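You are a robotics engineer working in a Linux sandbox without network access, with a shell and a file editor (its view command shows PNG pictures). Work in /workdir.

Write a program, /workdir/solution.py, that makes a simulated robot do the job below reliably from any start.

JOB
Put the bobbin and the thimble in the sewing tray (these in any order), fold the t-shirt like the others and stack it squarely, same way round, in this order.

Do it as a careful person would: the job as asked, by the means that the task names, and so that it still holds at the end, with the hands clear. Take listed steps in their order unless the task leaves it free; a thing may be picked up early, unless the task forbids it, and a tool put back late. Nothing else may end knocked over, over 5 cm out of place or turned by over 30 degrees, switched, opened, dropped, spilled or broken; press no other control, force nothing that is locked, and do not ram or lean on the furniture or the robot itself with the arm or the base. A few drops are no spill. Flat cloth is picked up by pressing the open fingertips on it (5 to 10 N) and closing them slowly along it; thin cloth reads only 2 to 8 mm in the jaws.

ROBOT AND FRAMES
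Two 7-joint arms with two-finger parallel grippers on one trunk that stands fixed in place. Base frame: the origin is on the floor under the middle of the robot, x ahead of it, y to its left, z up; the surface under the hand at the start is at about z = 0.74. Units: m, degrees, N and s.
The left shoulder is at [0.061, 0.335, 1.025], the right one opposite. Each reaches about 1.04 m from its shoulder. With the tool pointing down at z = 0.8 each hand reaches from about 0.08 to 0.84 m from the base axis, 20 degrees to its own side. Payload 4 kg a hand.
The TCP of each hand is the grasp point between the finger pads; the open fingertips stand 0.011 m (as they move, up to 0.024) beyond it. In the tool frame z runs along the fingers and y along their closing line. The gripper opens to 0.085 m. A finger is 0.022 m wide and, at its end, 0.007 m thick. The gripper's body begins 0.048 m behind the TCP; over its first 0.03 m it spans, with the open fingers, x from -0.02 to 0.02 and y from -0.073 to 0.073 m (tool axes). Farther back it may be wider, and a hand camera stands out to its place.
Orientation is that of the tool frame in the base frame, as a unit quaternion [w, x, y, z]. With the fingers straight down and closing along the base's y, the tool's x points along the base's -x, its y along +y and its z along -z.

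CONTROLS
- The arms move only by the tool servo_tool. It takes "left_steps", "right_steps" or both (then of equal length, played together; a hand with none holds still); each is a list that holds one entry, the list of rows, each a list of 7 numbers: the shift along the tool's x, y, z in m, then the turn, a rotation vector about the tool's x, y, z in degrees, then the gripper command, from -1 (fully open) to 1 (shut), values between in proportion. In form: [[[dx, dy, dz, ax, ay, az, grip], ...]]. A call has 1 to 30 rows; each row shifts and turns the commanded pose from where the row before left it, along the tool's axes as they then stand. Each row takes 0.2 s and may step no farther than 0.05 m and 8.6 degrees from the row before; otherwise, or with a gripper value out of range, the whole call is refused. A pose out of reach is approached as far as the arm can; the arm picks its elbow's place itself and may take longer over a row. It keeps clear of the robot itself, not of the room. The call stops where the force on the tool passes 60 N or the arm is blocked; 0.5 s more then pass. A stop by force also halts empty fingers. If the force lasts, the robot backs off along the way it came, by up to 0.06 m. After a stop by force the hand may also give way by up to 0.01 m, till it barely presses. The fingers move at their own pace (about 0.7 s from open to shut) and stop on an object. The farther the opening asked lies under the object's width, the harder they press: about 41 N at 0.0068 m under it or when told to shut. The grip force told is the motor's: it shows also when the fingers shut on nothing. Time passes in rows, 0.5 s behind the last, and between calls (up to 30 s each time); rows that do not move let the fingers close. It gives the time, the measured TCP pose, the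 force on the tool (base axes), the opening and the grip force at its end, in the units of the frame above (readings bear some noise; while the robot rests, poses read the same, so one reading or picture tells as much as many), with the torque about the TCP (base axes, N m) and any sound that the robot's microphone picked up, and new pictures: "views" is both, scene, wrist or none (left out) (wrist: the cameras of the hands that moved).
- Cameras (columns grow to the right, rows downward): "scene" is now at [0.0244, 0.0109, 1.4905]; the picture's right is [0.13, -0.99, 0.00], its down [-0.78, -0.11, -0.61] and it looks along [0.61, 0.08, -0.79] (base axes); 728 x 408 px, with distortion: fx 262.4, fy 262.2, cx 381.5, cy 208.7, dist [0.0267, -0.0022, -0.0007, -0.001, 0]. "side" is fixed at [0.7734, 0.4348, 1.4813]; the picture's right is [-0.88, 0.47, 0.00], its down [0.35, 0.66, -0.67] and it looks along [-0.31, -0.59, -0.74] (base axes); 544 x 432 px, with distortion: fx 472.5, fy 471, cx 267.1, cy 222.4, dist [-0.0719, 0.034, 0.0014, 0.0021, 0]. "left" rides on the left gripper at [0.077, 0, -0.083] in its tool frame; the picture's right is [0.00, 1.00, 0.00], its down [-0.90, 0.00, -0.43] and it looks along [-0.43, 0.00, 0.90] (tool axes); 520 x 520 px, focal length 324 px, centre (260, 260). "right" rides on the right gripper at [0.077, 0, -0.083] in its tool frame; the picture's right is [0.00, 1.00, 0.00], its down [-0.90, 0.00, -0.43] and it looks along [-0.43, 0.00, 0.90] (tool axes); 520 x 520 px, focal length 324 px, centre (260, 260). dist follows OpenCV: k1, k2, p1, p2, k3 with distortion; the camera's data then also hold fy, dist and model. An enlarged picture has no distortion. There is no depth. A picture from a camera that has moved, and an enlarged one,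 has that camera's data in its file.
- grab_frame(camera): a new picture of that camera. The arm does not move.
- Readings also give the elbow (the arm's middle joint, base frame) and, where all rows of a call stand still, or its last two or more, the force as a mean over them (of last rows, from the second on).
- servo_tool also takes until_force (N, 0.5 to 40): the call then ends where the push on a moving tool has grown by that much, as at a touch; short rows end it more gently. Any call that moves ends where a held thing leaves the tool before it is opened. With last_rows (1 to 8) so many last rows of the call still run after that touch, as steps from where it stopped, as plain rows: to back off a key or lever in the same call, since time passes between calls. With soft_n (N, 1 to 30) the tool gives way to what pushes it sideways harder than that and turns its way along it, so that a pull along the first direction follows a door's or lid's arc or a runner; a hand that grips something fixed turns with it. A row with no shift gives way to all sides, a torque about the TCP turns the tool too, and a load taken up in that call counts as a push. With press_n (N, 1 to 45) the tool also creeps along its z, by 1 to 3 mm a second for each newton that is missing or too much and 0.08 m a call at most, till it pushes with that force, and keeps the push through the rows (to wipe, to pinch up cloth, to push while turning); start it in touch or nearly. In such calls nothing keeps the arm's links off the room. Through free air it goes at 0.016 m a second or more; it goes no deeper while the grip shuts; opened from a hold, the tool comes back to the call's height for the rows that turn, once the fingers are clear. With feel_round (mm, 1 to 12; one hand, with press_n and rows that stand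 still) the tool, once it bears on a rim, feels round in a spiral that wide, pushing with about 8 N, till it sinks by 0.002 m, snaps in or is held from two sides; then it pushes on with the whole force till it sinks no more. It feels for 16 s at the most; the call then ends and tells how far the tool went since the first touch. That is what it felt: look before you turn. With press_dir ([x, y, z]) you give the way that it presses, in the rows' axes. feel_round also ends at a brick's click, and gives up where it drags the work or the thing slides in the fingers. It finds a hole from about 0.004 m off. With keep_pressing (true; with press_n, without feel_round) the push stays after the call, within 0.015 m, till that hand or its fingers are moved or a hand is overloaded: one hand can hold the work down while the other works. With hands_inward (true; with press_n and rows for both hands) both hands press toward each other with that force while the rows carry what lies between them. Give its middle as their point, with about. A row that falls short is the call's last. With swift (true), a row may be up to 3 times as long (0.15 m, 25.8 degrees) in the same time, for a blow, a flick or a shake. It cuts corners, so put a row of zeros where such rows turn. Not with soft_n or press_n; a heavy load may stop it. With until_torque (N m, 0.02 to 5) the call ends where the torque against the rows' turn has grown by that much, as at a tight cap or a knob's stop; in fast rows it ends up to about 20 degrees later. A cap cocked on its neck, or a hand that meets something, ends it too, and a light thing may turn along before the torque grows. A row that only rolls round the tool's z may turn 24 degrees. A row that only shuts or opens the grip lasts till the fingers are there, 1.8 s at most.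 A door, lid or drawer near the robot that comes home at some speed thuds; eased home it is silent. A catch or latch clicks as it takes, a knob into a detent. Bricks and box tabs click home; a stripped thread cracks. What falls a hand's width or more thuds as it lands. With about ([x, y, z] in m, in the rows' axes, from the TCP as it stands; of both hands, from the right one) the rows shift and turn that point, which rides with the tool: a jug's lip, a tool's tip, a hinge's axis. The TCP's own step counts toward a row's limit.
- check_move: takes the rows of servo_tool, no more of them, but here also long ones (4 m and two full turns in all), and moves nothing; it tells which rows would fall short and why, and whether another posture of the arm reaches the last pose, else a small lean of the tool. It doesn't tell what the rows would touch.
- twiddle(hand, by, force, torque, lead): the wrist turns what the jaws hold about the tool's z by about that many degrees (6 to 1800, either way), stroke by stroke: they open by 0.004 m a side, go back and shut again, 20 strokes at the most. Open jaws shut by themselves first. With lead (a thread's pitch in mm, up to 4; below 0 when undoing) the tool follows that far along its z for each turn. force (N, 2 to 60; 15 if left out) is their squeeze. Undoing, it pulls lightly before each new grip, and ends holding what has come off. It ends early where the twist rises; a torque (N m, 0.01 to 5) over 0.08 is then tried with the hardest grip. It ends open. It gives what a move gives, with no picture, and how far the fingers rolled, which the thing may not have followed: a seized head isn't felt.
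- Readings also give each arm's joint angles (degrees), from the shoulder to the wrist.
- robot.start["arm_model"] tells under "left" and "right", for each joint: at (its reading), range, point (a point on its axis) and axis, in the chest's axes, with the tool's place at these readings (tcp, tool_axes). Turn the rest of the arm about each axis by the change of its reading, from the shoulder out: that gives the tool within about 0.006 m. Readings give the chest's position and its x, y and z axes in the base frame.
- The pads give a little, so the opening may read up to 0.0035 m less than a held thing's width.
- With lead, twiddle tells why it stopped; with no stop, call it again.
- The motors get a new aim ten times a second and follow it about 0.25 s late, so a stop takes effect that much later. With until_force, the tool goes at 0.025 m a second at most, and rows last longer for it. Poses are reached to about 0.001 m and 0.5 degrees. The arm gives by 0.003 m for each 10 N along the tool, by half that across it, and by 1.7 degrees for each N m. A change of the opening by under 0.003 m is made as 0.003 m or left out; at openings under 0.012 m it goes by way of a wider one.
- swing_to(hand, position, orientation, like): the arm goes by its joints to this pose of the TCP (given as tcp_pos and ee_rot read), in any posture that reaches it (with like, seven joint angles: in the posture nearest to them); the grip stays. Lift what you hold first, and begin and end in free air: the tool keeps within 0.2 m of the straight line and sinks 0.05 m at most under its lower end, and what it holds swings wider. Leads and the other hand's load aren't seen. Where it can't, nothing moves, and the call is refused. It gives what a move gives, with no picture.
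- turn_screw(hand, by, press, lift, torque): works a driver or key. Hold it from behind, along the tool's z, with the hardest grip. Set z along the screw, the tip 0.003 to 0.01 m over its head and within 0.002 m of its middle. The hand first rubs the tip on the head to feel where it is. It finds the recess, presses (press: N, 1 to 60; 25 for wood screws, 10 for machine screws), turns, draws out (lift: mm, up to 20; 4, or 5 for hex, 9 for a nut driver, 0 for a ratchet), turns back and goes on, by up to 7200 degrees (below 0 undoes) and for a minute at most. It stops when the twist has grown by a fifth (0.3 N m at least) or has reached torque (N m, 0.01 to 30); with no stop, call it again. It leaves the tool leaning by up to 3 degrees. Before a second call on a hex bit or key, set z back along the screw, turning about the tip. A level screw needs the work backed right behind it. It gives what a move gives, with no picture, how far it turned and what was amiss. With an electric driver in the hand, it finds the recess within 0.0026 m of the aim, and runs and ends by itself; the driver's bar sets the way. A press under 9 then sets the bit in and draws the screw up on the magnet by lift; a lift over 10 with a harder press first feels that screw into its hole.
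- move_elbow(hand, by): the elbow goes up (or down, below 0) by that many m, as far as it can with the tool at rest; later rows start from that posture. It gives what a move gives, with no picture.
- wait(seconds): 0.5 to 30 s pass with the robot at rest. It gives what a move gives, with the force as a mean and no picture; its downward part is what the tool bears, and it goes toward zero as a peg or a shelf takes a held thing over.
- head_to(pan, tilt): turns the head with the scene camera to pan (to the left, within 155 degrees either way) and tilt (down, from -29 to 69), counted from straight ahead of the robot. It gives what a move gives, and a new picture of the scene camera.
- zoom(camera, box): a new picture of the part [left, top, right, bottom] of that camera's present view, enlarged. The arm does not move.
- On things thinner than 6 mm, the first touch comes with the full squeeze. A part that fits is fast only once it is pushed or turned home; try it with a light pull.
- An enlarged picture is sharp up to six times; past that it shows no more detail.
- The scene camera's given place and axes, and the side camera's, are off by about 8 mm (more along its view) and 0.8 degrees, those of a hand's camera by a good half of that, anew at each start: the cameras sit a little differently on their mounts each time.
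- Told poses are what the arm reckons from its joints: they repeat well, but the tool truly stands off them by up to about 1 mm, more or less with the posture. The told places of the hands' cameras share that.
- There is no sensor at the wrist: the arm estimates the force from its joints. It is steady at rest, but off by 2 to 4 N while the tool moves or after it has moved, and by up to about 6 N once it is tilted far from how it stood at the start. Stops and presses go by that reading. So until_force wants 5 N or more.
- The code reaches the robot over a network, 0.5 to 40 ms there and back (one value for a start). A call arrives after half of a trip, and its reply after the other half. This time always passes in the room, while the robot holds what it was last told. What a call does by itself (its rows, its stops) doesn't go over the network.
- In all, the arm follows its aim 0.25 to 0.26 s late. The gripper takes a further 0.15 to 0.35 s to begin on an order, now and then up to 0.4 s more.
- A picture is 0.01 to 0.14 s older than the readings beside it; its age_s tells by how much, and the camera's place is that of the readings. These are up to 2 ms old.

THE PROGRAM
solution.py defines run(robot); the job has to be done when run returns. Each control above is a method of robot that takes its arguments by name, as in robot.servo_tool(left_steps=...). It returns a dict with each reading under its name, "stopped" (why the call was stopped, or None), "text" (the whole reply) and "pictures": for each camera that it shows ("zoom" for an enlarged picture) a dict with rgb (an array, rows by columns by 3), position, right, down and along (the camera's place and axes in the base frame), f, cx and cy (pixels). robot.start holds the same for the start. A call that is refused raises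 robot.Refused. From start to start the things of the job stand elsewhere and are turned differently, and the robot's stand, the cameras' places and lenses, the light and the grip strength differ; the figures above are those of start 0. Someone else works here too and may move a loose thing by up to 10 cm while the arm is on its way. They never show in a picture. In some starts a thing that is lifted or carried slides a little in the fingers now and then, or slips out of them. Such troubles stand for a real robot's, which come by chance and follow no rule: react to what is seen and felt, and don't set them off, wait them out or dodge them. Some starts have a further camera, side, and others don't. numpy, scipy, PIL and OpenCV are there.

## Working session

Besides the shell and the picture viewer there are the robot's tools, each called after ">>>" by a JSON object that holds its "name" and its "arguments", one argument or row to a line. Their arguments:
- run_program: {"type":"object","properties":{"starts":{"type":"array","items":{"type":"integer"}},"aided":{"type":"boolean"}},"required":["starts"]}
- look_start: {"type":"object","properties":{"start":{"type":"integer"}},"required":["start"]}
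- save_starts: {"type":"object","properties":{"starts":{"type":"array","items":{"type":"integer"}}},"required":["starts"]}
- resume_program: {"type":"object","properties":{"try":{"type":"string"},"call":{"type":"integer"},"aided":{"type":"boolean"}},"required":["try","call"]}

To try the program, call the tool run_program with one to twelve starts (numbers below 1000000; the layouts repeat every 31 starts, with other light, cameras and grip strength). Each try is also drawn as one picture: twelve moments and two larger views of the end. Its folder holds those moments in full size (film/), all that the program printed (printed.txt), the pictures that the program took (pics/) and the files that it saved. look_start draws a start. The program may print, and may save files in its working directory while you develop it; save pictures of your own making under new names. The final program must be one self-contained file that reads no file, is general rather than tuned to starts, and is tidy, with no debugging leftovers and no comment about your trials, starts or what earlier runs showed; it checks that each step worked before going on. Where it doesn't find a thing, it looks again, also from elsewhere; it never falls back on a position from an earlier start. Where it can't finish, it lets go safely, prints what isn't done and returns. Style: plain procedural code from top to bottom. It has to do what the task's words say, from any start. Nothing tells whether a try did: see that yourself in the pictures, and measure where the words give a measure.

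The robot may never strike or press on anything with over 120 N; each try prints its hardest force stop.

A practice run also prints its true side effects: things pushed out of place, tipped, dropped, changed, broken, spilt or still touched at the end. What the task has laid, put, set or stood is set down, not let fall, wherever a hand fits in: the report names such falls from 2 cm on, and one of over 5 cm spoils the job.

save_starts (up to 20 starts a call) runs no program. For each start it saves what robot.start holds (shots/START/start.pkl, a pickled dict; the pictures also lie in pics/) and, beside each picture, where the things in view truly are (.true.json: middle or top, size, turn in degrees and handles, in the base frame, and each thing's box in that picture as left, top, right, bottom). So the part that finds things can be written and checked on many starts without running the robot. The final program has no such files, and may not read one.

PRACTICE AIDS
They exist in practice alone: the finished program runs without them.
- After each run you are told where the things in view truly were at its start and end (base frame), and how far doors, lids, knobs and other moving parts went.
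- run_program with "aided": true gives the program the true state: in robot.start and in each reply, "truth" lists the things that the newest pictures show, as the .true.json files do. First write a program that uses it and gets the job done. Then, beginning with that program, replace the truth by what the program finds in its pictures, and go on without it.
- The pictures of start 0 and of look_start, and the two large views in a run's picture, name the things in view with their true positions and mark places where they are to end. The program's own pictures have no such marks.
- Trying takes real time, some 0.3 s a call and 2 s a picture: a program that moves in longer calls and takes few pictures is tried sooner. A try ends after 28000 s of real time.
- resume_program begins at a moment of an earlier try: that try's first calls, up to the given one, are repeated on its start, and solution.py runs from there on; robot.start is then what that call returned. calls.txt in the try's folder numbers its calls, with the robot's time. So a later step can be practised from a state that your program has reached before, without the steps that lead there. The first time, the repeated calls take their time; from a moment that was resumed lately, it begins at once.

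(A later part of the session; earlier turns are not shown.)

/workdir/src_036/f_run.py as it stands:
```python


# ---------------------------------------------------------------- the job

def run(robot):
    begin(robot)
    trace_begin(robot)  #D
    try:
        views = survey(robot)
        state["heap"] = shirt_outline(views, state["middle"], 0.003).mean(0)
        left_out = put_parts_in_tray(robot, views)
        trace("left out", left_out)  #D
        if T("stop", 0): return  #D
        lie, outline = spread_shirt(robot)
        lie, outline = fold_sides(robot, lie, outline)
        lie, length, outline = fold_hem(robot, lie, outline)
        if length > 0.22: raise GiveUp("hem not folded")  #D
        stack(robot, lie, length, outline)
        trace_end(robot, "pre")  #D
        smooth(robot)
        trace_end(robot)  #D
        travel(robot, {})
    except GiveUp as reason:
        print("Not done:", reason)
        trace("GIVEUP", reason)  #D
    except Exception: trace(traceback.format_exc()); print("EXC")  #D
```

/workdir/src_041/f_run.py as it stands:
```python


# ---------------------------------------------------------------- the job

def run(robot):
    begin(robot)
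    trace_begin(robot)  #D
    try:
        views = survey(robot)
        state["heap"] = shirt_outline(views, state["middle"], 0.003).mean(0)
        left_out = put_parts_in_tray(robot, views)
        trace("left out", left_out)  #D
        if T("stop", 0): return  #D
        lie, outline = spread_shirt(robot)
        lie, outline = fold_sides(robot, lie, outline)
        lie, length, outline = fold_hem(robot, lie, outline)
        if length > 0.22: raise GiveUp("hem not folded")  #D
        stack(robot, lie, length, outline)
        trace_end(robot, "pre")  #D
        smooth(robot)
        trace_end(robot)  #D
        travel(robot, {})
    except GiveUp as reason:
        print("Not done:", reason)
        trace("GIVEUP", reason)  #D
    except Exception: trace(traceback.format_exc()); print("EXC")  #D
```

```bash
cd /workdir; cat src/e_shirt.py
```

```text
# ---------------------------------------------------------------- seeing the shirt

# The flat shirt's outline in shirt coordinates: across from its middle line, and up from its hem.
HALF_SHIRT = np.array([(0.117, 0), (0.121, 0.1), (0.128, 0.188), (0.165, 0.18), (0.206, 0.238), (0.12, 0.295), (0.046, 0.326), (0.018, 0.315)])
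SHIRT = np.vstack([HALF_SHIRT, HALF_SHIRT[::-1] * [-1, 1]])
HEM_CORNER, SLEEVE_TIP = HALF_SHIRT[0], HALF_SHIRT[4]
SHIRT_MIDDLE = np.array([0, 0.16])

# A "lie" tells how the shirt lies: where the middle of its hem is, and the direction of its collar.


def placed(points, origin, angle):
    """Shirt coordinates on the table."""
    points = np.asarray(points, float)
    return origin + points[..., :1] * heading(angle - 90) + points[..., 1:2] * heading(angle)


def unplaced(points, origin, angle):
    return (points - origin) @ np.array([heading(angle - 90), heading(angle)]).T


def along_edges(polygon, gap=0.003):
    ends = np.roll(polygon, -1, 0)
    return np.vstack([between(a, b, max(int(norm(b - a) / gap), 1)) for a, b in zip(polygon, ends)])


def shirt_outline(views, near, level, on_pile=False):
    """The outline of the largest piece of cloth near that place, anticlockwise in steps of 1 mm, or None."""
    grid = grid_round(near, 0.33, 0.001)
    cloth = agreed(views, "cloth", at_height(grid, level)) > 0.5 if views else np.zeros(grid.shape[:2], bool)
    cloth &= on_table(grid, 0.05) > 0
    if not on_pile:
        hidden = True
        for view in views:
            gaps = [box_gap(behind(view, grid, level, height), state["pile"]) for height in (0.005, PILE_HEIGHT)]
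            hidden &= (np.minimum(*gaps) < 0.006) | np.isnan(sample(view, "cloth", at_height(grid, level)))
        cloth &= ~hidden
    cloth = cv2.morphologyEx(cloth.astype(np.uint8), cv2.MORPH_OPEN, np.ones((4, 4) if on_pile else (5, 5)))
    outlines = [o for o in cv2.findContours(cloth, cv2.RETR_EXTERNAL, cv2.CHAIN_APPROX_NONE)[0] if cv2.contourArea(o) > 5000]
    if not outlines:
        return None
    columns, rows = max(outlines, key=cv2.contourArea)[:, 0].T
    points = ndimage.gaussian_filter1d(grid[rows, columns], 1.2, axis=0, mode="wrap")
    if cv2.contourArea(points.astype(np.float32), oriented=True) < 0:
        points = points[::-1]
    run = np.r_[0, np.cumsum(norm(np.diff(points, axis=0)))]
    return np.stack([np.interp(np.arange(0, run[-1], 0.001), run, values) for values in points.T], -1)


def find_heap(views):
    """Where the unfolded shirt lies, or else where to look for it."""
    outline = shirt_outline(views, state["middle"], 0.003)
    return state["middle"] if outline is None else outline.mean(0)


def see_shirt(robot, near, angle, distance, level, on_pile=False):
    """Looks at the shirt from both sides of that direction, and from elsewhere if need be. Gives outline and views."""
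    for wider in (0.0, 0.1, 0.2):
        views = []
        for side in (-1, 1):
            way = side * heading(angle + 450 * wider)
            views += look(robot, near + (0.03 + wider) * way, distance, angle, -12 * way)
        outline = shirt_outline(views, near, level, on_pile)
        if outline is not None:
            return outline, views
    raise GiveUp("the shirt is not to be seen")


def fit_shape(shape, outline, lie=None):
    """Lays the shape's points on the outline, from the given lie or else from all round. Gives the lie and how far
    each point is from the outline."""
    tree, fits = cKDTree(outline), []
    starts = [lie] if lie else [(outline.mean(0) - placed(shape.mean(0), 0, a), a) for a in np.arange(0.0, 360.0, 30.0)]
    for origin, angle in starts:
        for _ in range(40):
            points = placed(shape, origin, angle)
            misses, nearest = tree.query(points)
            weights = 1 / (1 + (misses / (2 * np.median(misses) + 0.001)) ** 2)
            a, b = np.average(points, 0, weights), np.average(outline[nearest], 0, weights)
            p, q = points - a, outline[nearest] - b
            change = np.degrees(np.arctan2(weights @ (p[:, 0] * q[:, 1] - p[:, 1] * q[:, 0]), weights @ (p * q).sum(1)))
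            origin, angle = placed(origin - a, b, change + 90), angle + change
        fits.append((misses.mean() + cKDTree(points).query(outline[::3])[0].mean(), (origin, wrap(angle)), misses))
    return min(fits, key=lambda fit: fit[0])[1:]


def corners_of(outline, span=18):
    """The outline's outward corners, sharpest first: how far it turns there, its tip and its two edges' directions."""
    back, ahead = np.roll(outline, span, 0) - outline, np.roll(outline, -span, 0) - outline
    turns = wrap(bearing(ahead) - bearing(-back))
    peaks = np.nonzero((turns == ndimage.maximum_filter1d(turns, 2 * span, mode="wrap")) & (turns > 35))[0]
    corners = []
    for i in peaks[np.argsort(-turns[peaks])]:
        edges = [bearing(outline[(i + way * (span + 4)) % len(outline)] - outline[(i + way * 4) % len(outline)]) for way in (-1, 1)]
        corners.append((turns[i], outline[i], edges))
    return corners


# A "bite" is a place to pinch an edge: the middle between the open fingers, the direction out of the cloth, and the
# opening. The outer finger comes down just beside the cloth.

def bite_at(outline, point, outward, width, deeper=0.0):
    local = unplaced(outline, point, outward)
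    near = (abs(local[:, 0]) < 0.005) & (abs(local[:, 1]) < 0.035)
    edge = local[near, 1][np.argsort(abs(local[near, 1]))[:10]].mean() if near.any() else 0.0
    return point + (edge + 0.003 - deeper - width / 2) * heading(outward), outward, width


def corner_bites(outline, corner, width, inset, deeper=0.0):
    """The bites on the two edges of a corner."""
    _, tip, edges = corner
    return [bite_at(outline, tip + inset * heading(edge), edge + way, width, deeper) for edge, way in zip(edges, (90, -90))]


def crowding(bite):
    """A cost for a bite whose outer finger comes down close to the tray or the pile."""
    place, outward, width = bite
    finger = place + (width / 2 + 0.012) * heading(outward) + np.outer([-0.012, 0.012], heading(outward + 90))
    return 1500 * max(0.015 - min(box_gap(finger, state[name]).min() for name in ("tray", "pile")), 0)


def seen_closer(views, outline, corner):
    """The outline and the corner as the camera nearest to that corner shows them."""
    view = min(views, key=lambda view: norm(view["position"][:2] - corner[1]))
    own = shirt_outline([view], outline.mean(0), 0.003)
    same = [other for other in corners_of(own) if norm(other[1] - corner[1]) < 0.012] if own is not None else []
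    return (own, same[0]) if same else (outline, corner)


# ---------------------------------------------------------------- holding cloth

HOLDING = 0.00135            # the least opening of fingers that have cloth between them


def pinch(robot, hand, where, bite, force=7):
    """Presses the open fingers on the cloth and shuts them; after a miss, again a little farther in."""
    _, outward, width = bite
    for attempt in range(3):
        if attempt:
            width, where = width + 0.005, where - np.r_[T("redeep", 0.005) * heading(outward), 0, 0, 0, 0]
            hold_still(robot, {hand: width})
            glide(robot, {hand: [raised(here(hand), 0.015), raised(where, 0.015), where]}, 0.02)
        hold_still(robot, {hand: width}, 2, press_n=force + 2 * attempt)
        shot(robot, hand)  #D
        hold_still(robot, {hand: 0}, press_n=force + 2 * attempt)
        shot(robot, hand)  #D
        glide(robot, {hand: [raised(here(hand), 0.006)]})
        trace("pinch", hand, here(hand), opening(hand), state["now"][hand + "_grip_force"])  #D
        if opening(hand) >= HOLDING:
            return True
    return False


def taking_keys(bite, first, away, height):
    """The four keys by which one of two hands comes to its bite: the first hand pinches at key 1, the second at
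    key 3, and each keeps off in the direction away meanwhile."""
    place, outward, _ = bite
    yaw, aside = outward + 90, place + 0.05 * away
    if first:
        return [key(place, 0.11, yaw, LOOSE), key(place, height, yaw, PINCH),
                key(place, height + 0.006, yaw, LOOSE), key(place, height + 0.006, yaw, LOOSE)]
    return [key(aside, 0.14, yaw, FREE), key(aside, 0.12, yaw, FREE), key(place, 0.06, yaw, LOOSE), key(place, height, yaw, PINCH)]


def take_cloth(robot, route, bites, burrowing=()):
    """Sets out on a route that begins with the taking keys, and pinches. A burrowing hand comes in low from beside
    its bite, under what overhangs it. Gives the route's spots, or None after a miss."""
    spots = set_out(robot, route)
    hold_still(robot, {hand: bites[hand][route[3][hand]][2] for hand in spots})
    for hand, (first, last) in zip(spots, ((1, 2), (2, 4))):
        where = spots[hand][last - 1]
        lean = norm(where[4:])
        where[:3] += np.r_[0.007 * where[4:] / max(lean, 15), 0.011 * np.sin(np.radians(lean))]
        bite = bites[hand][route[3][hand]]
        where[4:6] -= T("tilt", 0) * (hand in burrowing) * heading(bite[1])
        beside = np.r_[0.014 * (hand in burrowing) * heading(bite[1]), 0, 0, 0, 0]
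        coming = np.array([raised(beside, 0.03), raised(beside, T("bh", 0.008)), raised(0 * beside, T("bh", 0.008))])
        legs = {h: np.insert(way, -1, way[-1] + coming * (h == hand), 0) for h, way in stretch_of(spots, first, last).items()}
        if glide(robot, legs) or here(hand)[2] > where[2] + 0.02 or not pinch(robot, hand, where, bite):
            let_go(robot, spots)
            return None
    return spots


def carry(robot, goals, step=0.03):
    """Moves hands that hold cloth; tells whether all still do at the end."""
    stopped = glide(robot, goals, step)
    trace("carry", stopped, [opening(hand) for hand in goals])  #D
    return not stopped and all(opening(hand) > HOLDING / 2 for hand in goals)


def let_go(robot, hands, onward=None, width=0.02):
    """Opens the fingers a little and leaves by the given spots, or else straight up."""
    hold_still(robot, {hand: width for hand in hands})
    glide(robot, onward or {hand: [raised(here(hand), max(TABLE_Z + 0.1 - here(hand)[2], 0.02))] for hand in hands}, 0.025)
    hold_still(robot, {hand: 0.06 for hand in hands})


def leaving_keys(last, comb=None):
    """Back along the fingers or else low along the level vector comb, to lay the pinched edge down; then up."""
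    back = drawn_back(last, 0.025) if comb is None else raised(last, T("combup", 0.01)) + np.r_[comb, np.zeros(7)]
    return [back, np.r_[back[:2], back[2] + 0.11, back[3:6], FREE]]


def folding_keys(hand, start, lie, side, yaw, twist, lean):
    """The keys that carry the sleeve (left hand) or the hem's corner (right hand) from its place in the flat shirt
    over onto the back, and leave it there. The hand twists on the way, as the edge that it holds does."""
    mirror, heights = {"left": (T("sum_s", 0.18), T("hs", (0.06, 0.072, 0.048, 0.028))), "right": (T("sum_h", 0.15), T("hh", (0.03, 0.04, 0.03, 0.016)))}[hand]
    across, up = unplaced(start, *lie)
    end, outward = placed((side * mirror - across, up), *lie), side * heading(lie[1] - 90)
    keys = [key(start + (end - start) * share, height, yaw + twist * share, give, part * lean * outward) for height, (share, part, give) in
            zip(heights, ((0.25, 0.15, STEADY), (0.5, 0.45, STEADY), (0.8, 0.85, STEADY), (1, 1, FIRM)))]
    return keys + leaving_keys(keys[-1])


# ---------------------------------------------------------------- laying the shirt out

GRIPS = np.array([(-0.194, 0.239), (-0.106, 0.011)])      # where a sleeve and the hem below it are held
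OVERSHOOT = np.array([(0.024, 0), (0.01, 0)])             # how much farther off than these the shirt comes to lie
HANG = 0.395                 # height of the hands from which the shirt just reaches the table


def free_room(points, overhang=0.0):
    """How far the points lie inside the free part of the table."""
    return np.minimum.reduce([on_table(points, overhang), on_table(points, None) - 0.04, clutter_gap(points),
                              box_gap(points, state["tray"]), box_gap(points, state["pile"])])


def choose_lies():
    """Lies that have room for the shirt within good reach, the best first. The near sleeve needs no table under it."""
    angle = state["table"][0]
    centres = grid_round(state["middle"], 0.45, 0.007).reshape(-1, 2)
    centres = centres[(on_table(centres) > 0.09) & (free_room(centres) > 0.09)]
    rim, fits = np.maximum(along_edges(SHIRT, 0.015), [-0.125, 0]) - SHIRT_MIDDLE, []
    rim = np.vstack([rim, 0.6 * rim[::4]])
    for a in angle + np.arange(45.0, 136.0, 5.0):
        points = placed(rim, centres[:, None], a)
        room = free_room(points, np.maximum(-rim[:, 0] - 0.085, 0)).min(1)
        dragged = free_room(points[:, rim[:, 0] > 0] + 0.25 * rim[rim[:, 0] > 0, :1] * heading(a - 80)).min(1)
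        start = placed(GRIPS - SHIRT_MIDDLE, centres[:, None], a) + (HANG + 0.04) * heading(a - 80)
        swept = np.minimum(on_table(start, None) - 0.04, clutter_gap(start) - 0.05).min(1)
        far = [norm(placed(point - SHIRT_MIDDLE, centres, a) - shoulder(hand)) for hand, point in zip(HANDS, (SLEEVE_TIP, HEM_CORNER))]
        hem = norm(placed((0.06, 0) - SHIRT_MIDDLE, centres, a) - shoulder("left"))
        near = norm(placed(GRIPS - SHIRT_MIDDLE, centres[:, None], a)).min(1)
        cost = 100 * np.maximum(0.012 - room, 0) + 20 * np.maximum(0.03 - room, 0) + 400 * np.maximum(-room, 0)
        cost -= 60 * np.minimum(swept, 0) + 60 * np.minimum(dragged, 0)
        cost += sum((np.maximum(reach - 0.68, 0) / 0.12) ** 2 for reach in far + [hem])
        cost += 60 * np.maximum(0.035 - free_room(placed(HEM_CORNER + (0.015, 0.01) - SHIRT_MIDDLE, centres, a)), 0)
        cost += (np.maximum(T("near", 0.32) - near, 0) / 0.05) ** 2 + ((a - angle - 90) / 30) ** 2
        best = cost.argmin()
        fits.append((cost[best], centres[best] - 0.16 * heading(a), a, room[best], dragged[best], swept[best]))
    fits.sort(key=lambda fit: fit[0])
    trace("lies", fits[0])  #D
    return [fit[1:3] for fit in fits[:5]]


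def plan_laying(bites, lie):
    """A way that takes the shirt by a sleeve and the hem below it, lets it hang out, lays it down toward the robot
    and folds the side that it holds onto the back."""
    places = np.array([bites[hand][0][0] for hand in HANDS])
    line, middle = bearing(places[0] - places[1]), places.mean(0)
    ends = placed(GRIPS - OVERSHOOT, *lie)
    halfway = heading(line + wrap(bearing(ends[0] - ends[1]) - line) / 2)
    far = heading(lie[1] - 80)
    lower = ends @ far - (ends @ far).min()
    drag, options = T("drag", 0.04), {}
    for i, (hand, side, outward) in enumerate(zip(HANDS, (1, -1), (33, 90))):
        keys = taking_keys(bites[hand][0], i == 0, side * heading(line), 0.004)
        yaw, top, turned = keys[0][3], HANG - lower[i], wrap(lie[1] + outward - bites[hand][0][1])
        turned += T("tw", (0, 0))[0] * (i == 0)
        keys += [key(middle + side * 0.47 * norm(ends[0] - ends[1]) * halfway - 0.04 * far, 0.19, yaw + turned / 2, LOOSE),
                 key(middle + ends[i] - ends.mean(0), top + 0.03, yaw + turned, FREE),
                 key(ends[i] + (top + drag) * far, top + 0.02, yaw + turned, FREE),
                 key(ends[i] + (top + drag * 0.6) * far, top, yaw + turned, FREE)]
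        for height in (0.2, 0.11, 0.035):
            hanging = max(height - lower[i], 0)
            keys.append(key(ends[i] + (hanging * (1 if height > 0.05 else 0.5) + drag * 0.6 * height / HANG) * far, 0.01 + hanging, yaw + turned, LOOSE if height > 0.05 else STEADY))
        options[hand] = [(0, keys + folding_keys(hand, placed(GRIPS[i], *lie), lie, -1, yaw + turned, T("tw", (0, 0))[1] * (i == 0), 45))]
    return plan(options)


def lay_out(robot, route, bites):
    spots = take_cloth(robot, route, bites, ["left"])
    if spots is None:
        return
    if carry(robot, stretch_of(spots, 4, 7), 0.04):
        note(robot.wait(seconds=3.5))
        if carry(robot, stretch_of(spots, 7, 11), 0.026) and carry(robot, stretch_of(spots, 11, 15), 0.02):
            return let_go(robot, HANDS, stretch_of(spots, 15))
    glide(robot, stretch_of(spots, 10, 11), 0.03)
    let_go(robot, HANDS)


def spread_shirt(robot):
    """Gets the shirt to lie flat on its front with its near side folded in. Gives its lie and outline."""
    lies = choose_lies()
    near, rim = state["heap"], along_edges(SHIRT)
    rim = rim[rim[:, 0] > -0.055]
    for attempt in range(4):
        outline, views = see_shirt(robot, near, state["table"][0] + 90, 0.3, 0.003)
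        corners = corners_of(outline)
        pairs = [(a, b) for a, b in itertools.permutations(corners[:5], 2)
                 if (a[1] - b[1]) @ heading(state["table"][0] + 90) > 0 and norm(a[1] - b[1]) > 0.12]
        if not pairs:
            raise GiveUp("the shirt shows no corners to take it by")
        pair = max(pairs, key=lambda pair: pair[0][0] + pair[1][0] - 300 * (pair[0][1] + pair[1][1]) @ heading(state["table"][0]))
        trace_top("heap", views, outline, [c[1] for c in pair], [c[0] for c in corners])  #D
        bites = {hand: corner_bites(*seen_closer(views, outline, corner), *sizes)[:1]
                 for hand, corner, sizes in zip(HANDS, pair, (T("lb", (0.02, 0.011, 0.0015)), (0.028, 0.013, 0.0)))}
        for lie in lies:
            route = plan_laying(bites, lie)
            trace_route("lay", route)  #D
            if route[0] < UNSAFE:
                break
        lay_out(robot, route, bites)
        outline, views = see_shirt(robot, placed(SHIRT_MIDDLE + (0.05, 0), *lie), lie[1], 0.4, 0.004)
        lie, misses = fit_shape(rim, outline, lie)
        trace_top("side-1", views, outline, placed(rim, *lie), (lie, misses.mean(), misses.max(), widths_of(outline, lie, np.arange(0.02, 0.3, 0.045)).T))  #D
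        if T("stop", 0) == 2: raise GiveUp("stop")  #D
        if misses.mean() < 0.012:
            return lie, outline
        near = outline.mean(0)
    raise GiveUp("the shirt would not lie flat")
```

```bash
cd /workdir; cat src/e_zfold.py src/f_run.py dev/var.py
```

```text
# ---------------------------------------------------------------- folding

SCOOP_LEAN = 55.0            # how far the hand leans to slide a finger under the folded shirt


def pat(robot, pats, height):
    """Presses the cloth down to that height with the open fingertips. Each pat is a place, the direction of the line
    through both fingers and their opening."""
    routes = []
    for hand in sorted(HANDS, key=lambda h: norm(pats[0][0] - shoulder(h))):
        keys = [key(place, height + up, direction + 90, give) for place, direction, _ in pats
                for up, give in ((0.045, FIRM), (0, PINCH), (0.045, FIRM))]
        routes.append(plan({hand: [(0, [raised(keys[0], 0.05)] + keys + [raised(keys[-1], 0.05)])]}))
        if routes[-1][0] < 10:
            break
    route = min(routes, key=lambda route: route[0])
    trace("pat", route[0], route[3])  #D
    if route[0] >= UNSAFE:
        return
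    (hand, way), = set_out(robot, route).items()
    for i, (_, _, width) in enumerate(pats):
        above, down, up = way[3 * i + 1:3 * i + 4]
        down[2] += tip_beyond_tcp(width) - TIP + 0.011 * np.sin(np.radians(norm(down[4:])))
        state["grip"][hand] = grip_for(width)
        glide(robot, {hand: [above, raised(down, 0.015)]}, 0.02)
        glide(robot, {hand: [raised(down, -0.004)]}, 0.005, until_force=T("patn", 9))
        glide(robot, {hand: [up]})
    glide(robot, {hand: way[-1:]})


def fold_side(robot, lie, outline):
    """Folds the far side of the shirt, with its sleeve, onto the back."""
    corners, bites, starts = corners_of(outline), {}, {}
    # Where each corner can be taken: the direction of an edge, how far along it, the direction out of it, the hand's
    # twist during the fold, and a cost.
    edges = {"left": ((-126, 0.013, -35, T("ftw", 0), 0), (147, 0.013, 57, -T("ftw", 0), 8)),
             "right": ((90, 0.013, 0, 0, 0), (90, 0.033, 0, 0, 6), (180, 0.013, -90, 0, 15))}
    for hand, point in zip(HANDS, (SLEEVE_TIP, HEM_CORNER)):
        flat = placed(point, *lie)
        tip = min(corners, key=lambda c: norm(c[1] - flat) - 0.0002 * c[0])[1]
        if norm(tip - flat) > 0.06:
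            return False
        bites[hand] = [bite_at(outline, tip + inset * heading(lie[1] + along - 90), lie[1] + outward - 90, T("w1", 0.028))
                       for along, inset, outward, _, _ in edges[hand]]
        starts[hand] = [bite[0] + flat - tip for bite in bites[hand]]
    for lean in (45, 25):
        options = {hand: [] for hand in HANDS}
        for hand, away in zip(HANDS, (1, -1)):
            for bite, start, (*_, twist, cost) in zip(bites[hand], starts[hand], edges[hand]):
                keys = taking_keys(bite, hand == "left", away * heading(lie[1]), 0.004)
                yaw = keys[0][3]
                options[hand].append((cost + crowding(bite), keys + [key(start, 0.016, yaw, STEADY)] + folding_keys(hand, start, lie, 1, yaw, twist, lean)))
        route = plan(options)
        trace_route("side", route, bites)  #D
        if route[0] < UNSAFE:
            break
    spots = take_cloth(robot, route, bites)
    if spots is None:
        return False
    done = carry(robot, stretch_of(spots, 4, 9), 0.02)
    let_go(robot, HANDS, stretch_of(spots, 9) if done else None)
    return done


def widths_of(outline, lie, rows):
    """Where the cloth ends on either side, at these distances up from the hem."""
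    local = unplaced(outline, *lie)
    bands = [local[abs(local[:, 1] - row) < 0.005, 0] for row in rows]
    return np.array([(band.min(), band.max()) if len(band) else (0.0, 0.0) for band in bands])


def squared_up(outline, lie):
    """The lie that runs up the middle of a folded piece from its lower end, and the piece's length and width."""
    ups = unplaced(outline, *lie)[:, 1]
    rows = np.arange(ups.min() + 0.03, ups.max() - 0.035, 0.005)
    widths = widths_of(outline, lie, rows)
    slope, offset = np.polyfit(rows, widths.mean(1), 1)
    lie = placed((offset, 0), *lie), lie[1] - np.degrees(slope)
    local = unplaced(outline, *lie)
    ends = local[abs(abs(local[:, 0]) - 0.04) < 0.018, 1]
    low, high = np.median(ends[ends < rows.mean()]), np.percentile(ends[ends > rows.mean()], 75)
    return (placed((0, low), *lie), lie[1]), high - low, np.diff(widths).mean()


def fold_sides(robot, lie, outline):
    """Folds the shirt to a strip. Gives its lie and outline."""
    rim = along_edges(SHIRT)
    rim = rim[abs(rim[:, 0]) < 0.055]
    for _ in range(3):
        fold_side(robot, lie, outline)
        outline, views = see_shirt(robot, placed(SHIRT_MIDDLE, *lie), lie[1], 0.4, 0.006)
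        widths = widths_of(outline, lie, np.arange(0.02, 0.3, 0.045))
        trace_top("side1", views, outline, placed(rim, *lie), (lie, widths.T))  #D
        if widths.max() < 0.12:
            return lie, outline
    raise GiveUp("the shirt's side would not fold")


def plan_slide(lie, goal, length):
    """A way that presses open fingertips on the folded shirt and slides it to the goal; a strip takes both hands."""
    low, turned = 0.008 + tip_beyond_tcp(0.08) - TIP, wrap(goal[1] - lie[1])
    start, end = placed((0, length / 2), *lie), placed((0, length / 2), *goal)

    def options(along):
        stops = [(start + (end - start) * share + along * heading(lie[1] + turned * share), turned * share) for share in np.linspace(0, 1, 4)]
        steps = [(*stops[0], 0.13, LOOSE)] + [(*stop, 0.0, (20, 22, 2.5)) for stop in stops] + [(*stops[-1], 0.12, LOOSE)]
        return [(abs(more) / 20, [key(place, low + up, lie[1] + more + angle, give) for place, angle, up, give in steps]) for more in (0, 45, -45, 90)]

    if length > 0.25:
        return plan({"left": options(0.085), "right": options(-0.085)})
    return min((plan({hand: options(0.0)}) for hand in HANDS), key=lambda route: route[0])


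def slide(robot, route):
    spots = set_out(robot, route)
    hold_still(robot, {hand: 0.08 for hand in spots})
    glide(robot, {hand: [raised(way[1], 0.035)] for hand, way in spots.items()})
    for hand, way in spots.items():
        glide(robot, {hand: [raised(way[1], -0.012)]}, 0.005, until_force=6)
        rise = 0.011 * np.sin(np.radians(norm(way[1:5, 4:])))
        way[1:5, 2] = here(hand)[2] + rise - rise[0]
    glide(robot, stretch_of(spots, 2, 5), 0.012, press_n=6)
    trace("slid", [here(hand) - way[4] for hand, way in spots.items()])  #D
    glide(robot, {hand: [raised(here(hand), 0.04), way[5]] for hand, way in spots.items()})


def scooping_lack(folds, angle):
    """By how much the right arm lacks room to come in low at each of these places, heading that way."""
    ends = np.array([spot(fold, 0.03, angle - 270, SCOOP_LEAN * heading(angle)) for fold in folds])
    first, joints = easy_pose("right", ends[len(ends) // 2])
    figures = margins("right", joints, between(np.broadcast_to(first, ends.shape), ends, 5))[0][:, -1]
    return np.maximum(1.5 - figures, 0).sum(1)


def better_lies(lie, length):
    """Lies to which the strip or the folded shirt can be slid and where the hands have room to go on, the best first."""
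    start = placed((0, length / 2), *lie)
    grid = grid_round(start, 0.27, 0.015).reshape(-1, 2)
    grid = grid[free_room(grid) > 0.08]
    rim, fits = along_edges(np.array([(1, 1), (-1, 1), (-1, -1), (1, -1)]) * [0.078, length / 2], 0.025), []
    first = min(free_room(placed(rim, start, lie[1])).min() - 0.004, 0.005)
    for angle in state["table"][0] + np.arange(30, 145, 8.0):
        turned = wrap(angle - lie[1])
        room = np.min([free_room(placed(rim, (start + (grid - start) * share)[:, None], lie[1] + turned * share)).min(1) - need
                       for share, need in ((0.25, first), (0.5, first), (0.75, first), (1, 0.01))], 0)
        centres = grid[room >= 0]
        if not len(centres):
            continue
        ends = centres - length / 2 * heading(angle)
        cost = 2 * scooping_lack(ends + (length - 0.17) * heading(angle), angle)
        if length > 0.25:
            cost = np.minimum(cost, 3)
            for hand, side in zip(HANDS, (-1, 1)):
                corner = placed((side * 0.06, 0), ends, angle)
                cost += 60 * np.maximum(norm(corner - shoulder(hand)) - 0.7, 0) + 400 * np.maximum(0.025 - free_room(corner - 0.01 * heading(angle)), 0)
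        cost += norm(centres - start) / 0.1 + abs(turned) / 40
        fits.append((cost.min(), ends[cost.argmin()], angle))
    return [fit[1:] for fit in sorted(fits, key=lambda fit: fit[0])[:4]]


def see_folded(robot, lie, length):
    """Looks at the strip or the folded shirt. Gives its lie, from its lower end to its collar, its length and outline."""
    outline, views = see_shirt(robot, placed((0, length / 2), *lie), lie[1], 0.4 if length > 0.25 else 0.33, 0.006 if length > 0.25 else 0.013)
    lie, length, width = squared_up(outline, lie)
    trace_top("strip" if length > 0.25 else "bundle", views, outline, [lie[0]], lie, length, width)  #D
    return lie, length, outline


def make_room(robot, planner, lie, length, outline, fair):
    """Plans the next step, and first slides the shirt to a better place if the step's cost here is more than fair.
    Gives the plan and the shirt's lie."""
    work = planner(lie, length, outline)
    if work[0][0] > fair:
        trace_route("first", work[0])  #D
        best = work[0][0] - 3, None, None
        for goal in better_lies(lie, length):
            cost = planner(goal, length, placed(unplaced(outline, *lie), *goal))[0][0]
            route = plan_slide(lie, goal, length) if cost < best[0] else None
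            trace("goal", cost, goal, route and route[0])  #D
            if route and route[0] < UNSAFE and cost + route[0] / 10 < best[0]:
                best = cost + route[0] / 10, goal, route
            if best[0] < fair:
                break
        _, goal, route = best
        if route:
            trace_route("slide", route)  #D
            slide(robot, route)
            lie, length, outline = see_folded(robot, goal, length)
            work = planner(lie, length, outline)
    return work, lie


def plan_hem(lie, length, outline):
    """A way that takes the hem with both hands and lays it below the collar. Also gives the bites."""
    up = heading(lie[1])
    options, bites = {}, {}
    for hand, side in zip(HANDS, (-1, 1)):
        edge = abs(widths_of(outline, lie, [0.02])[0, (side + 1) // 2])
        bites[hand] = [bite_at(outline, placed((side * across, along), *lie), lie[1] + 180 + side * turned, T("w2", 0.03))
                       for across, along, turned in ((edge - T("hin", 0.021), 0, 0), (edge - 0.012, 0.004, 40))]
        options[hand] = []
        for cost, bite in zip(T("hemcost", (0, 5)), bites[hand]):
            keys = taking_keys(bite, hand == "left", side * heading(lie[1] - 90), 0.008)
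            across, along = unplaced(bite[0], *lie)
            start, end = bite[0], placed((across, length - T("short", 0.028) - along), *lie)
            yaw, lean = keys[0][3], -35 * up
            keys += [key(start + (end - start) * share, height, yaw, STEADY, part * lean)
                     for share, height, part in ((0.2, 0.068, 0), (0.5, 0.11, 0.3), (0.82, 0.08, 0.8), (1, 0.026, 1))]
            options[hand].append((cost + crowding(bite), keys + leaving_keys(keys[-1], 0.02 * up)))
    return plan(options), bites


def fold_hem(robot, lie, outline):
    """Folds the strip's lower half up over its upper half. Gives the lie, length and outline of the folded shirt."""
    lie, length, _ = squared_up(outline, lie)
    for _ in range(3):
        (route, bites), lie = make_room(robot, plan_hem, lie, length, outline, T("fair", 12))
        trace_route("hem", route, bites)  #D
        spots = take_cloth(robot, route, bites)
        if spots is not None:
            done = carry(robot, stretch_of(spots, 4, 8), 0.025)
            let_go(robot, HANDS, stretch_of(spots, 8) if done else None)
            lie, length = (placed((0, length - 0.17), *lie), lie[1]), 0.17
        lie, length, outline = see_folded(robot, lie, length)
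        if length < 0.21:
            return lie, length, outline
    raise GiveUp("the shirt's hem would not fold")


# ---------------------------------------------------------------- stacking

def plan_stacking(lie, length, outline):
    """A way that slides one finger under the fold, lifts the shirt by it and lays it, turned over, on the pile."""
    centre, angle, size = state["pile"]
    up, forward = heading(lie[1]), heading(angle)
    yaw, turned = lie[1] + 90, wrap(angle - lie[1] - 180)
    under, tilt = T("under", 0.03), SCOOP_LEAN
    held = under + 0.011
    hang = length - held + 0.015
    ahead, above = 0.025 * np.cos(np.radians(tilt)), 0.027 * np.sin(np.radians(tilt)) - 0.001
    keys = [key(lie[0] + (along + ahead) * up, height + above, yaw, give, part * tilt * up)
            for along, height, give, part in ((-0.012, 0.08, FIRM, 0.8), (-0.012, 0.006, (1, 2, 2), 1), (under, 0, (1, 2, 2), 1))]
    over = lie[0] + (length - 0.03) * up
    land, end, low = size[0] / 2 + T("land", 0.008), held - length / 2 + T("end", -0.004), T("low3", 0.028)
    keys += [key(lie[0] + (held + 0.025) * up, 0.085, yaw, LOOSE, tilt / 2 * up), key(over, hang + 0.015, yaw, LOOSE)]
    keys += [key(over + (centre + land * forward - over) * share, hang + 0.075, yaw + turned * share, FREE) for share in (0.2, 0.6)]
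    lay = [(land, hang + 0.03, 0), (land - 0.005, hang - 0.005, 0.1)]
    lay += [(land + (end - land) * np.sin(a), low + (hang - 0.005 - low) * np.cos(a) ** 1.2, a / 1.57) for a in np.radians([30, 60, 90])]
    routes = []
    for lean in T("lean3", (45, 28, 10)):
        laying = [key(centre + along * forward, PILE_HEIGHT + height, yaw + turned, (3, 5, 20), part * lean * forward) for along, height, part in lay]
        routes.append(plan({"right": [((45 - lean) / 10, keys + laying + leaving_keys(laying[-1], -(under + 0.01) * forward))]}))
        if routes[-1][0] < 8:
            break
    return min(routes, key=lambda route: route[0]), None


def scoop(robot, hand, way):
    """Feels for the table, slides the lower finger under the fold and shuts the hand. Tells whether it holds the shirt."""
    state["grip"][hand] = grip_for(0.04)
    glide(robot, {hand: way[1:2]}, 0.02)
    glide(robot, {hand: [raised(here(hand), -0.014)]}, 0.002, until_force=5)
    way[2, 2] = here(hand)[2] + 0.001
    glide(robot, {hand: way[2:3]}, 0.01)
    hold_still(robot, {hand: 0})
    trace("scooped", opening(hand), way[2])  #D
    return opening(hand) > 0.003


def stack(robot, lie, length, outline):
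    """Takes the folded shirt by its fold and lays it on the pile, front up."""
    for _ in range(3):
        (route, _), lie = make_room(robot, plan_stacking, lie, length, outline, 12)
        trace_route("stack", route)  #D
        (hand, way), = set_out(robot, route).items()
        if scoop(robot, hand, way):
            break
        let_go(robot, [hand], {hand: [way[1], way[0]]}, 0.04)
        lie, length, outline = see_folded(robot, lie, length)
    else:
        raise GiveUp("the folded shirt could not be picked up")
    if not carry(robot, {hand: way[3:8]}, 0.03):
        raise GiveUp("the folded shirt was lost on its way to the pile")
    hold_still(robot, {hand: 0}, 3)
    carry(robot, {hand: way[8:12]}, 0.02)
    let_go(robot, [hand], {hand: way[12:]}, 0.03)


def follow_pile(robot):
    """Looks whether the pile's top shirt still lies where it did, and notes its new place if not."""
    before = centre, angle, size = state["pile"]
    see_again(robot, "pile")
    moved, turned = state["pile"][0] - centre, wrap(state["pile"][1] - angle, 90)
    trace("pile moved", moved, turned)  #D
    state["pile"] = (centre + moved, angle + turned, size) if norm(moved) > 0.008 or abs(turned) > 5 else before
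    mark_obstacles()


def check_stack(robot):
    """Sees that the shirt lies squarely on the pile, front up."""
    centre, angle, size = state["pile"]
    views = [view for side in (-1, 1) for view in look(robot, centre, 0.34, None, 10 * side * heading(angle + 90))]
    top = find_pile(views, centre, 0.2, PILE_HEIGHT + 0.02) if views else None
    trace("check", top and (unplaced(top[0], centre, angle), wrap(top[1] - angle), top[2], size))  #D
    if not top or norm(top[0] - centre) > 0.025 or abs(wrap(top[1] - angle, 90)) > 15 or abs(top[2] - size).max() > 0.035:
        raise GiveUp("the shirt does not lie squarely on the pile")


def smooth(robot):
    """Pats the shirt on the pile flat, from its middle to its fold."""
    centre, angle, _ = state["pile"]
    pat(robot, [(centre + along * heading(angle), angle + 90, width) for along, width in T("pats", ((0.0, 0.08), (-0.035, 0.03), (-0.035, 0.085), (-0.062, 0.03), (-0.062, 0.085)))], PILE_HEIGHT + 0.002)


# ---------------------------------------------------------------- the job

def stand_clear(robot):
    """Sets down what a hand still holds, and takes both hands to their rests."""
    for hand in HANDS:
        if state["grip"][hand] > 0.9:
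            if opening(hand) > HOLDING:
                touch_down(robot, hand, raised(here(hand), TABLE_Z + 0.01 - here(hand)[2]), 0.01, 6)
            let_go(robot, [hand], width=opening(hand) + 0.02)
    if "rest" in state:
        travel(robot, {})


def run(robot):
    begin(robot)
    trace_begin(robot)  #D
    to_do = ["put the bobbin and the thimble in the tray", "fold the t-shirt", "stack it squarely"]
    try:
        views = survey(robot)
        state["heap"] = find_heap(views)
        if not T("noparts", 0):  #D
         put_parts_in_tray(robot, views)
        to_do.pop(0)
        lie, outline = spread_shirt(robot)
        lie, outline = fold_sides(robot, lie, outline)
        if T("stop", 0) == 3: raise GiveUp("stop")  #D
        lie, length, outline = fold_hem(robot, lie, outline)
        to_do.pop(0)
        follow_pile(robot)
        stack(robot, lie, length, outline)
        smooth(robot)
        trace_end(robot)  #D
        check_stack(robot)
    except (GiveUp, robot.Refused) as reason:
        print("Stopped, as %s. Not done: %s." % (reason, "; ".join(to_do)))
        trace("GIVEUP", reason)  #D
    except Exception: trace(traceback.format_exc()); print("EXC")  #D
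    try:
        stand_clear(robot)
    except (GiveUp, robot.Refused) as reason:
        print("The hands are not back at rest, as %s." % reason)
VAR={262.4: 0, 246.0: 1, 302.6: 2, 248.2: 3, 290.3: 4, 271.1: 5, 330.5: 6, 293.9: 7, 250.4: 8, 315.7: 9, 262.8: 10, 328.3: 11}
def variant(v,known):
    return {'shots':('left',),'tilt':4,'lb':[(0.021,0.011,0.001),(0.025,0.011,0.001)][v%2],'tw':[(0,0),(57,45),(25,45)][v//2%3],'ftw':[0,50][v//6%2]}
```

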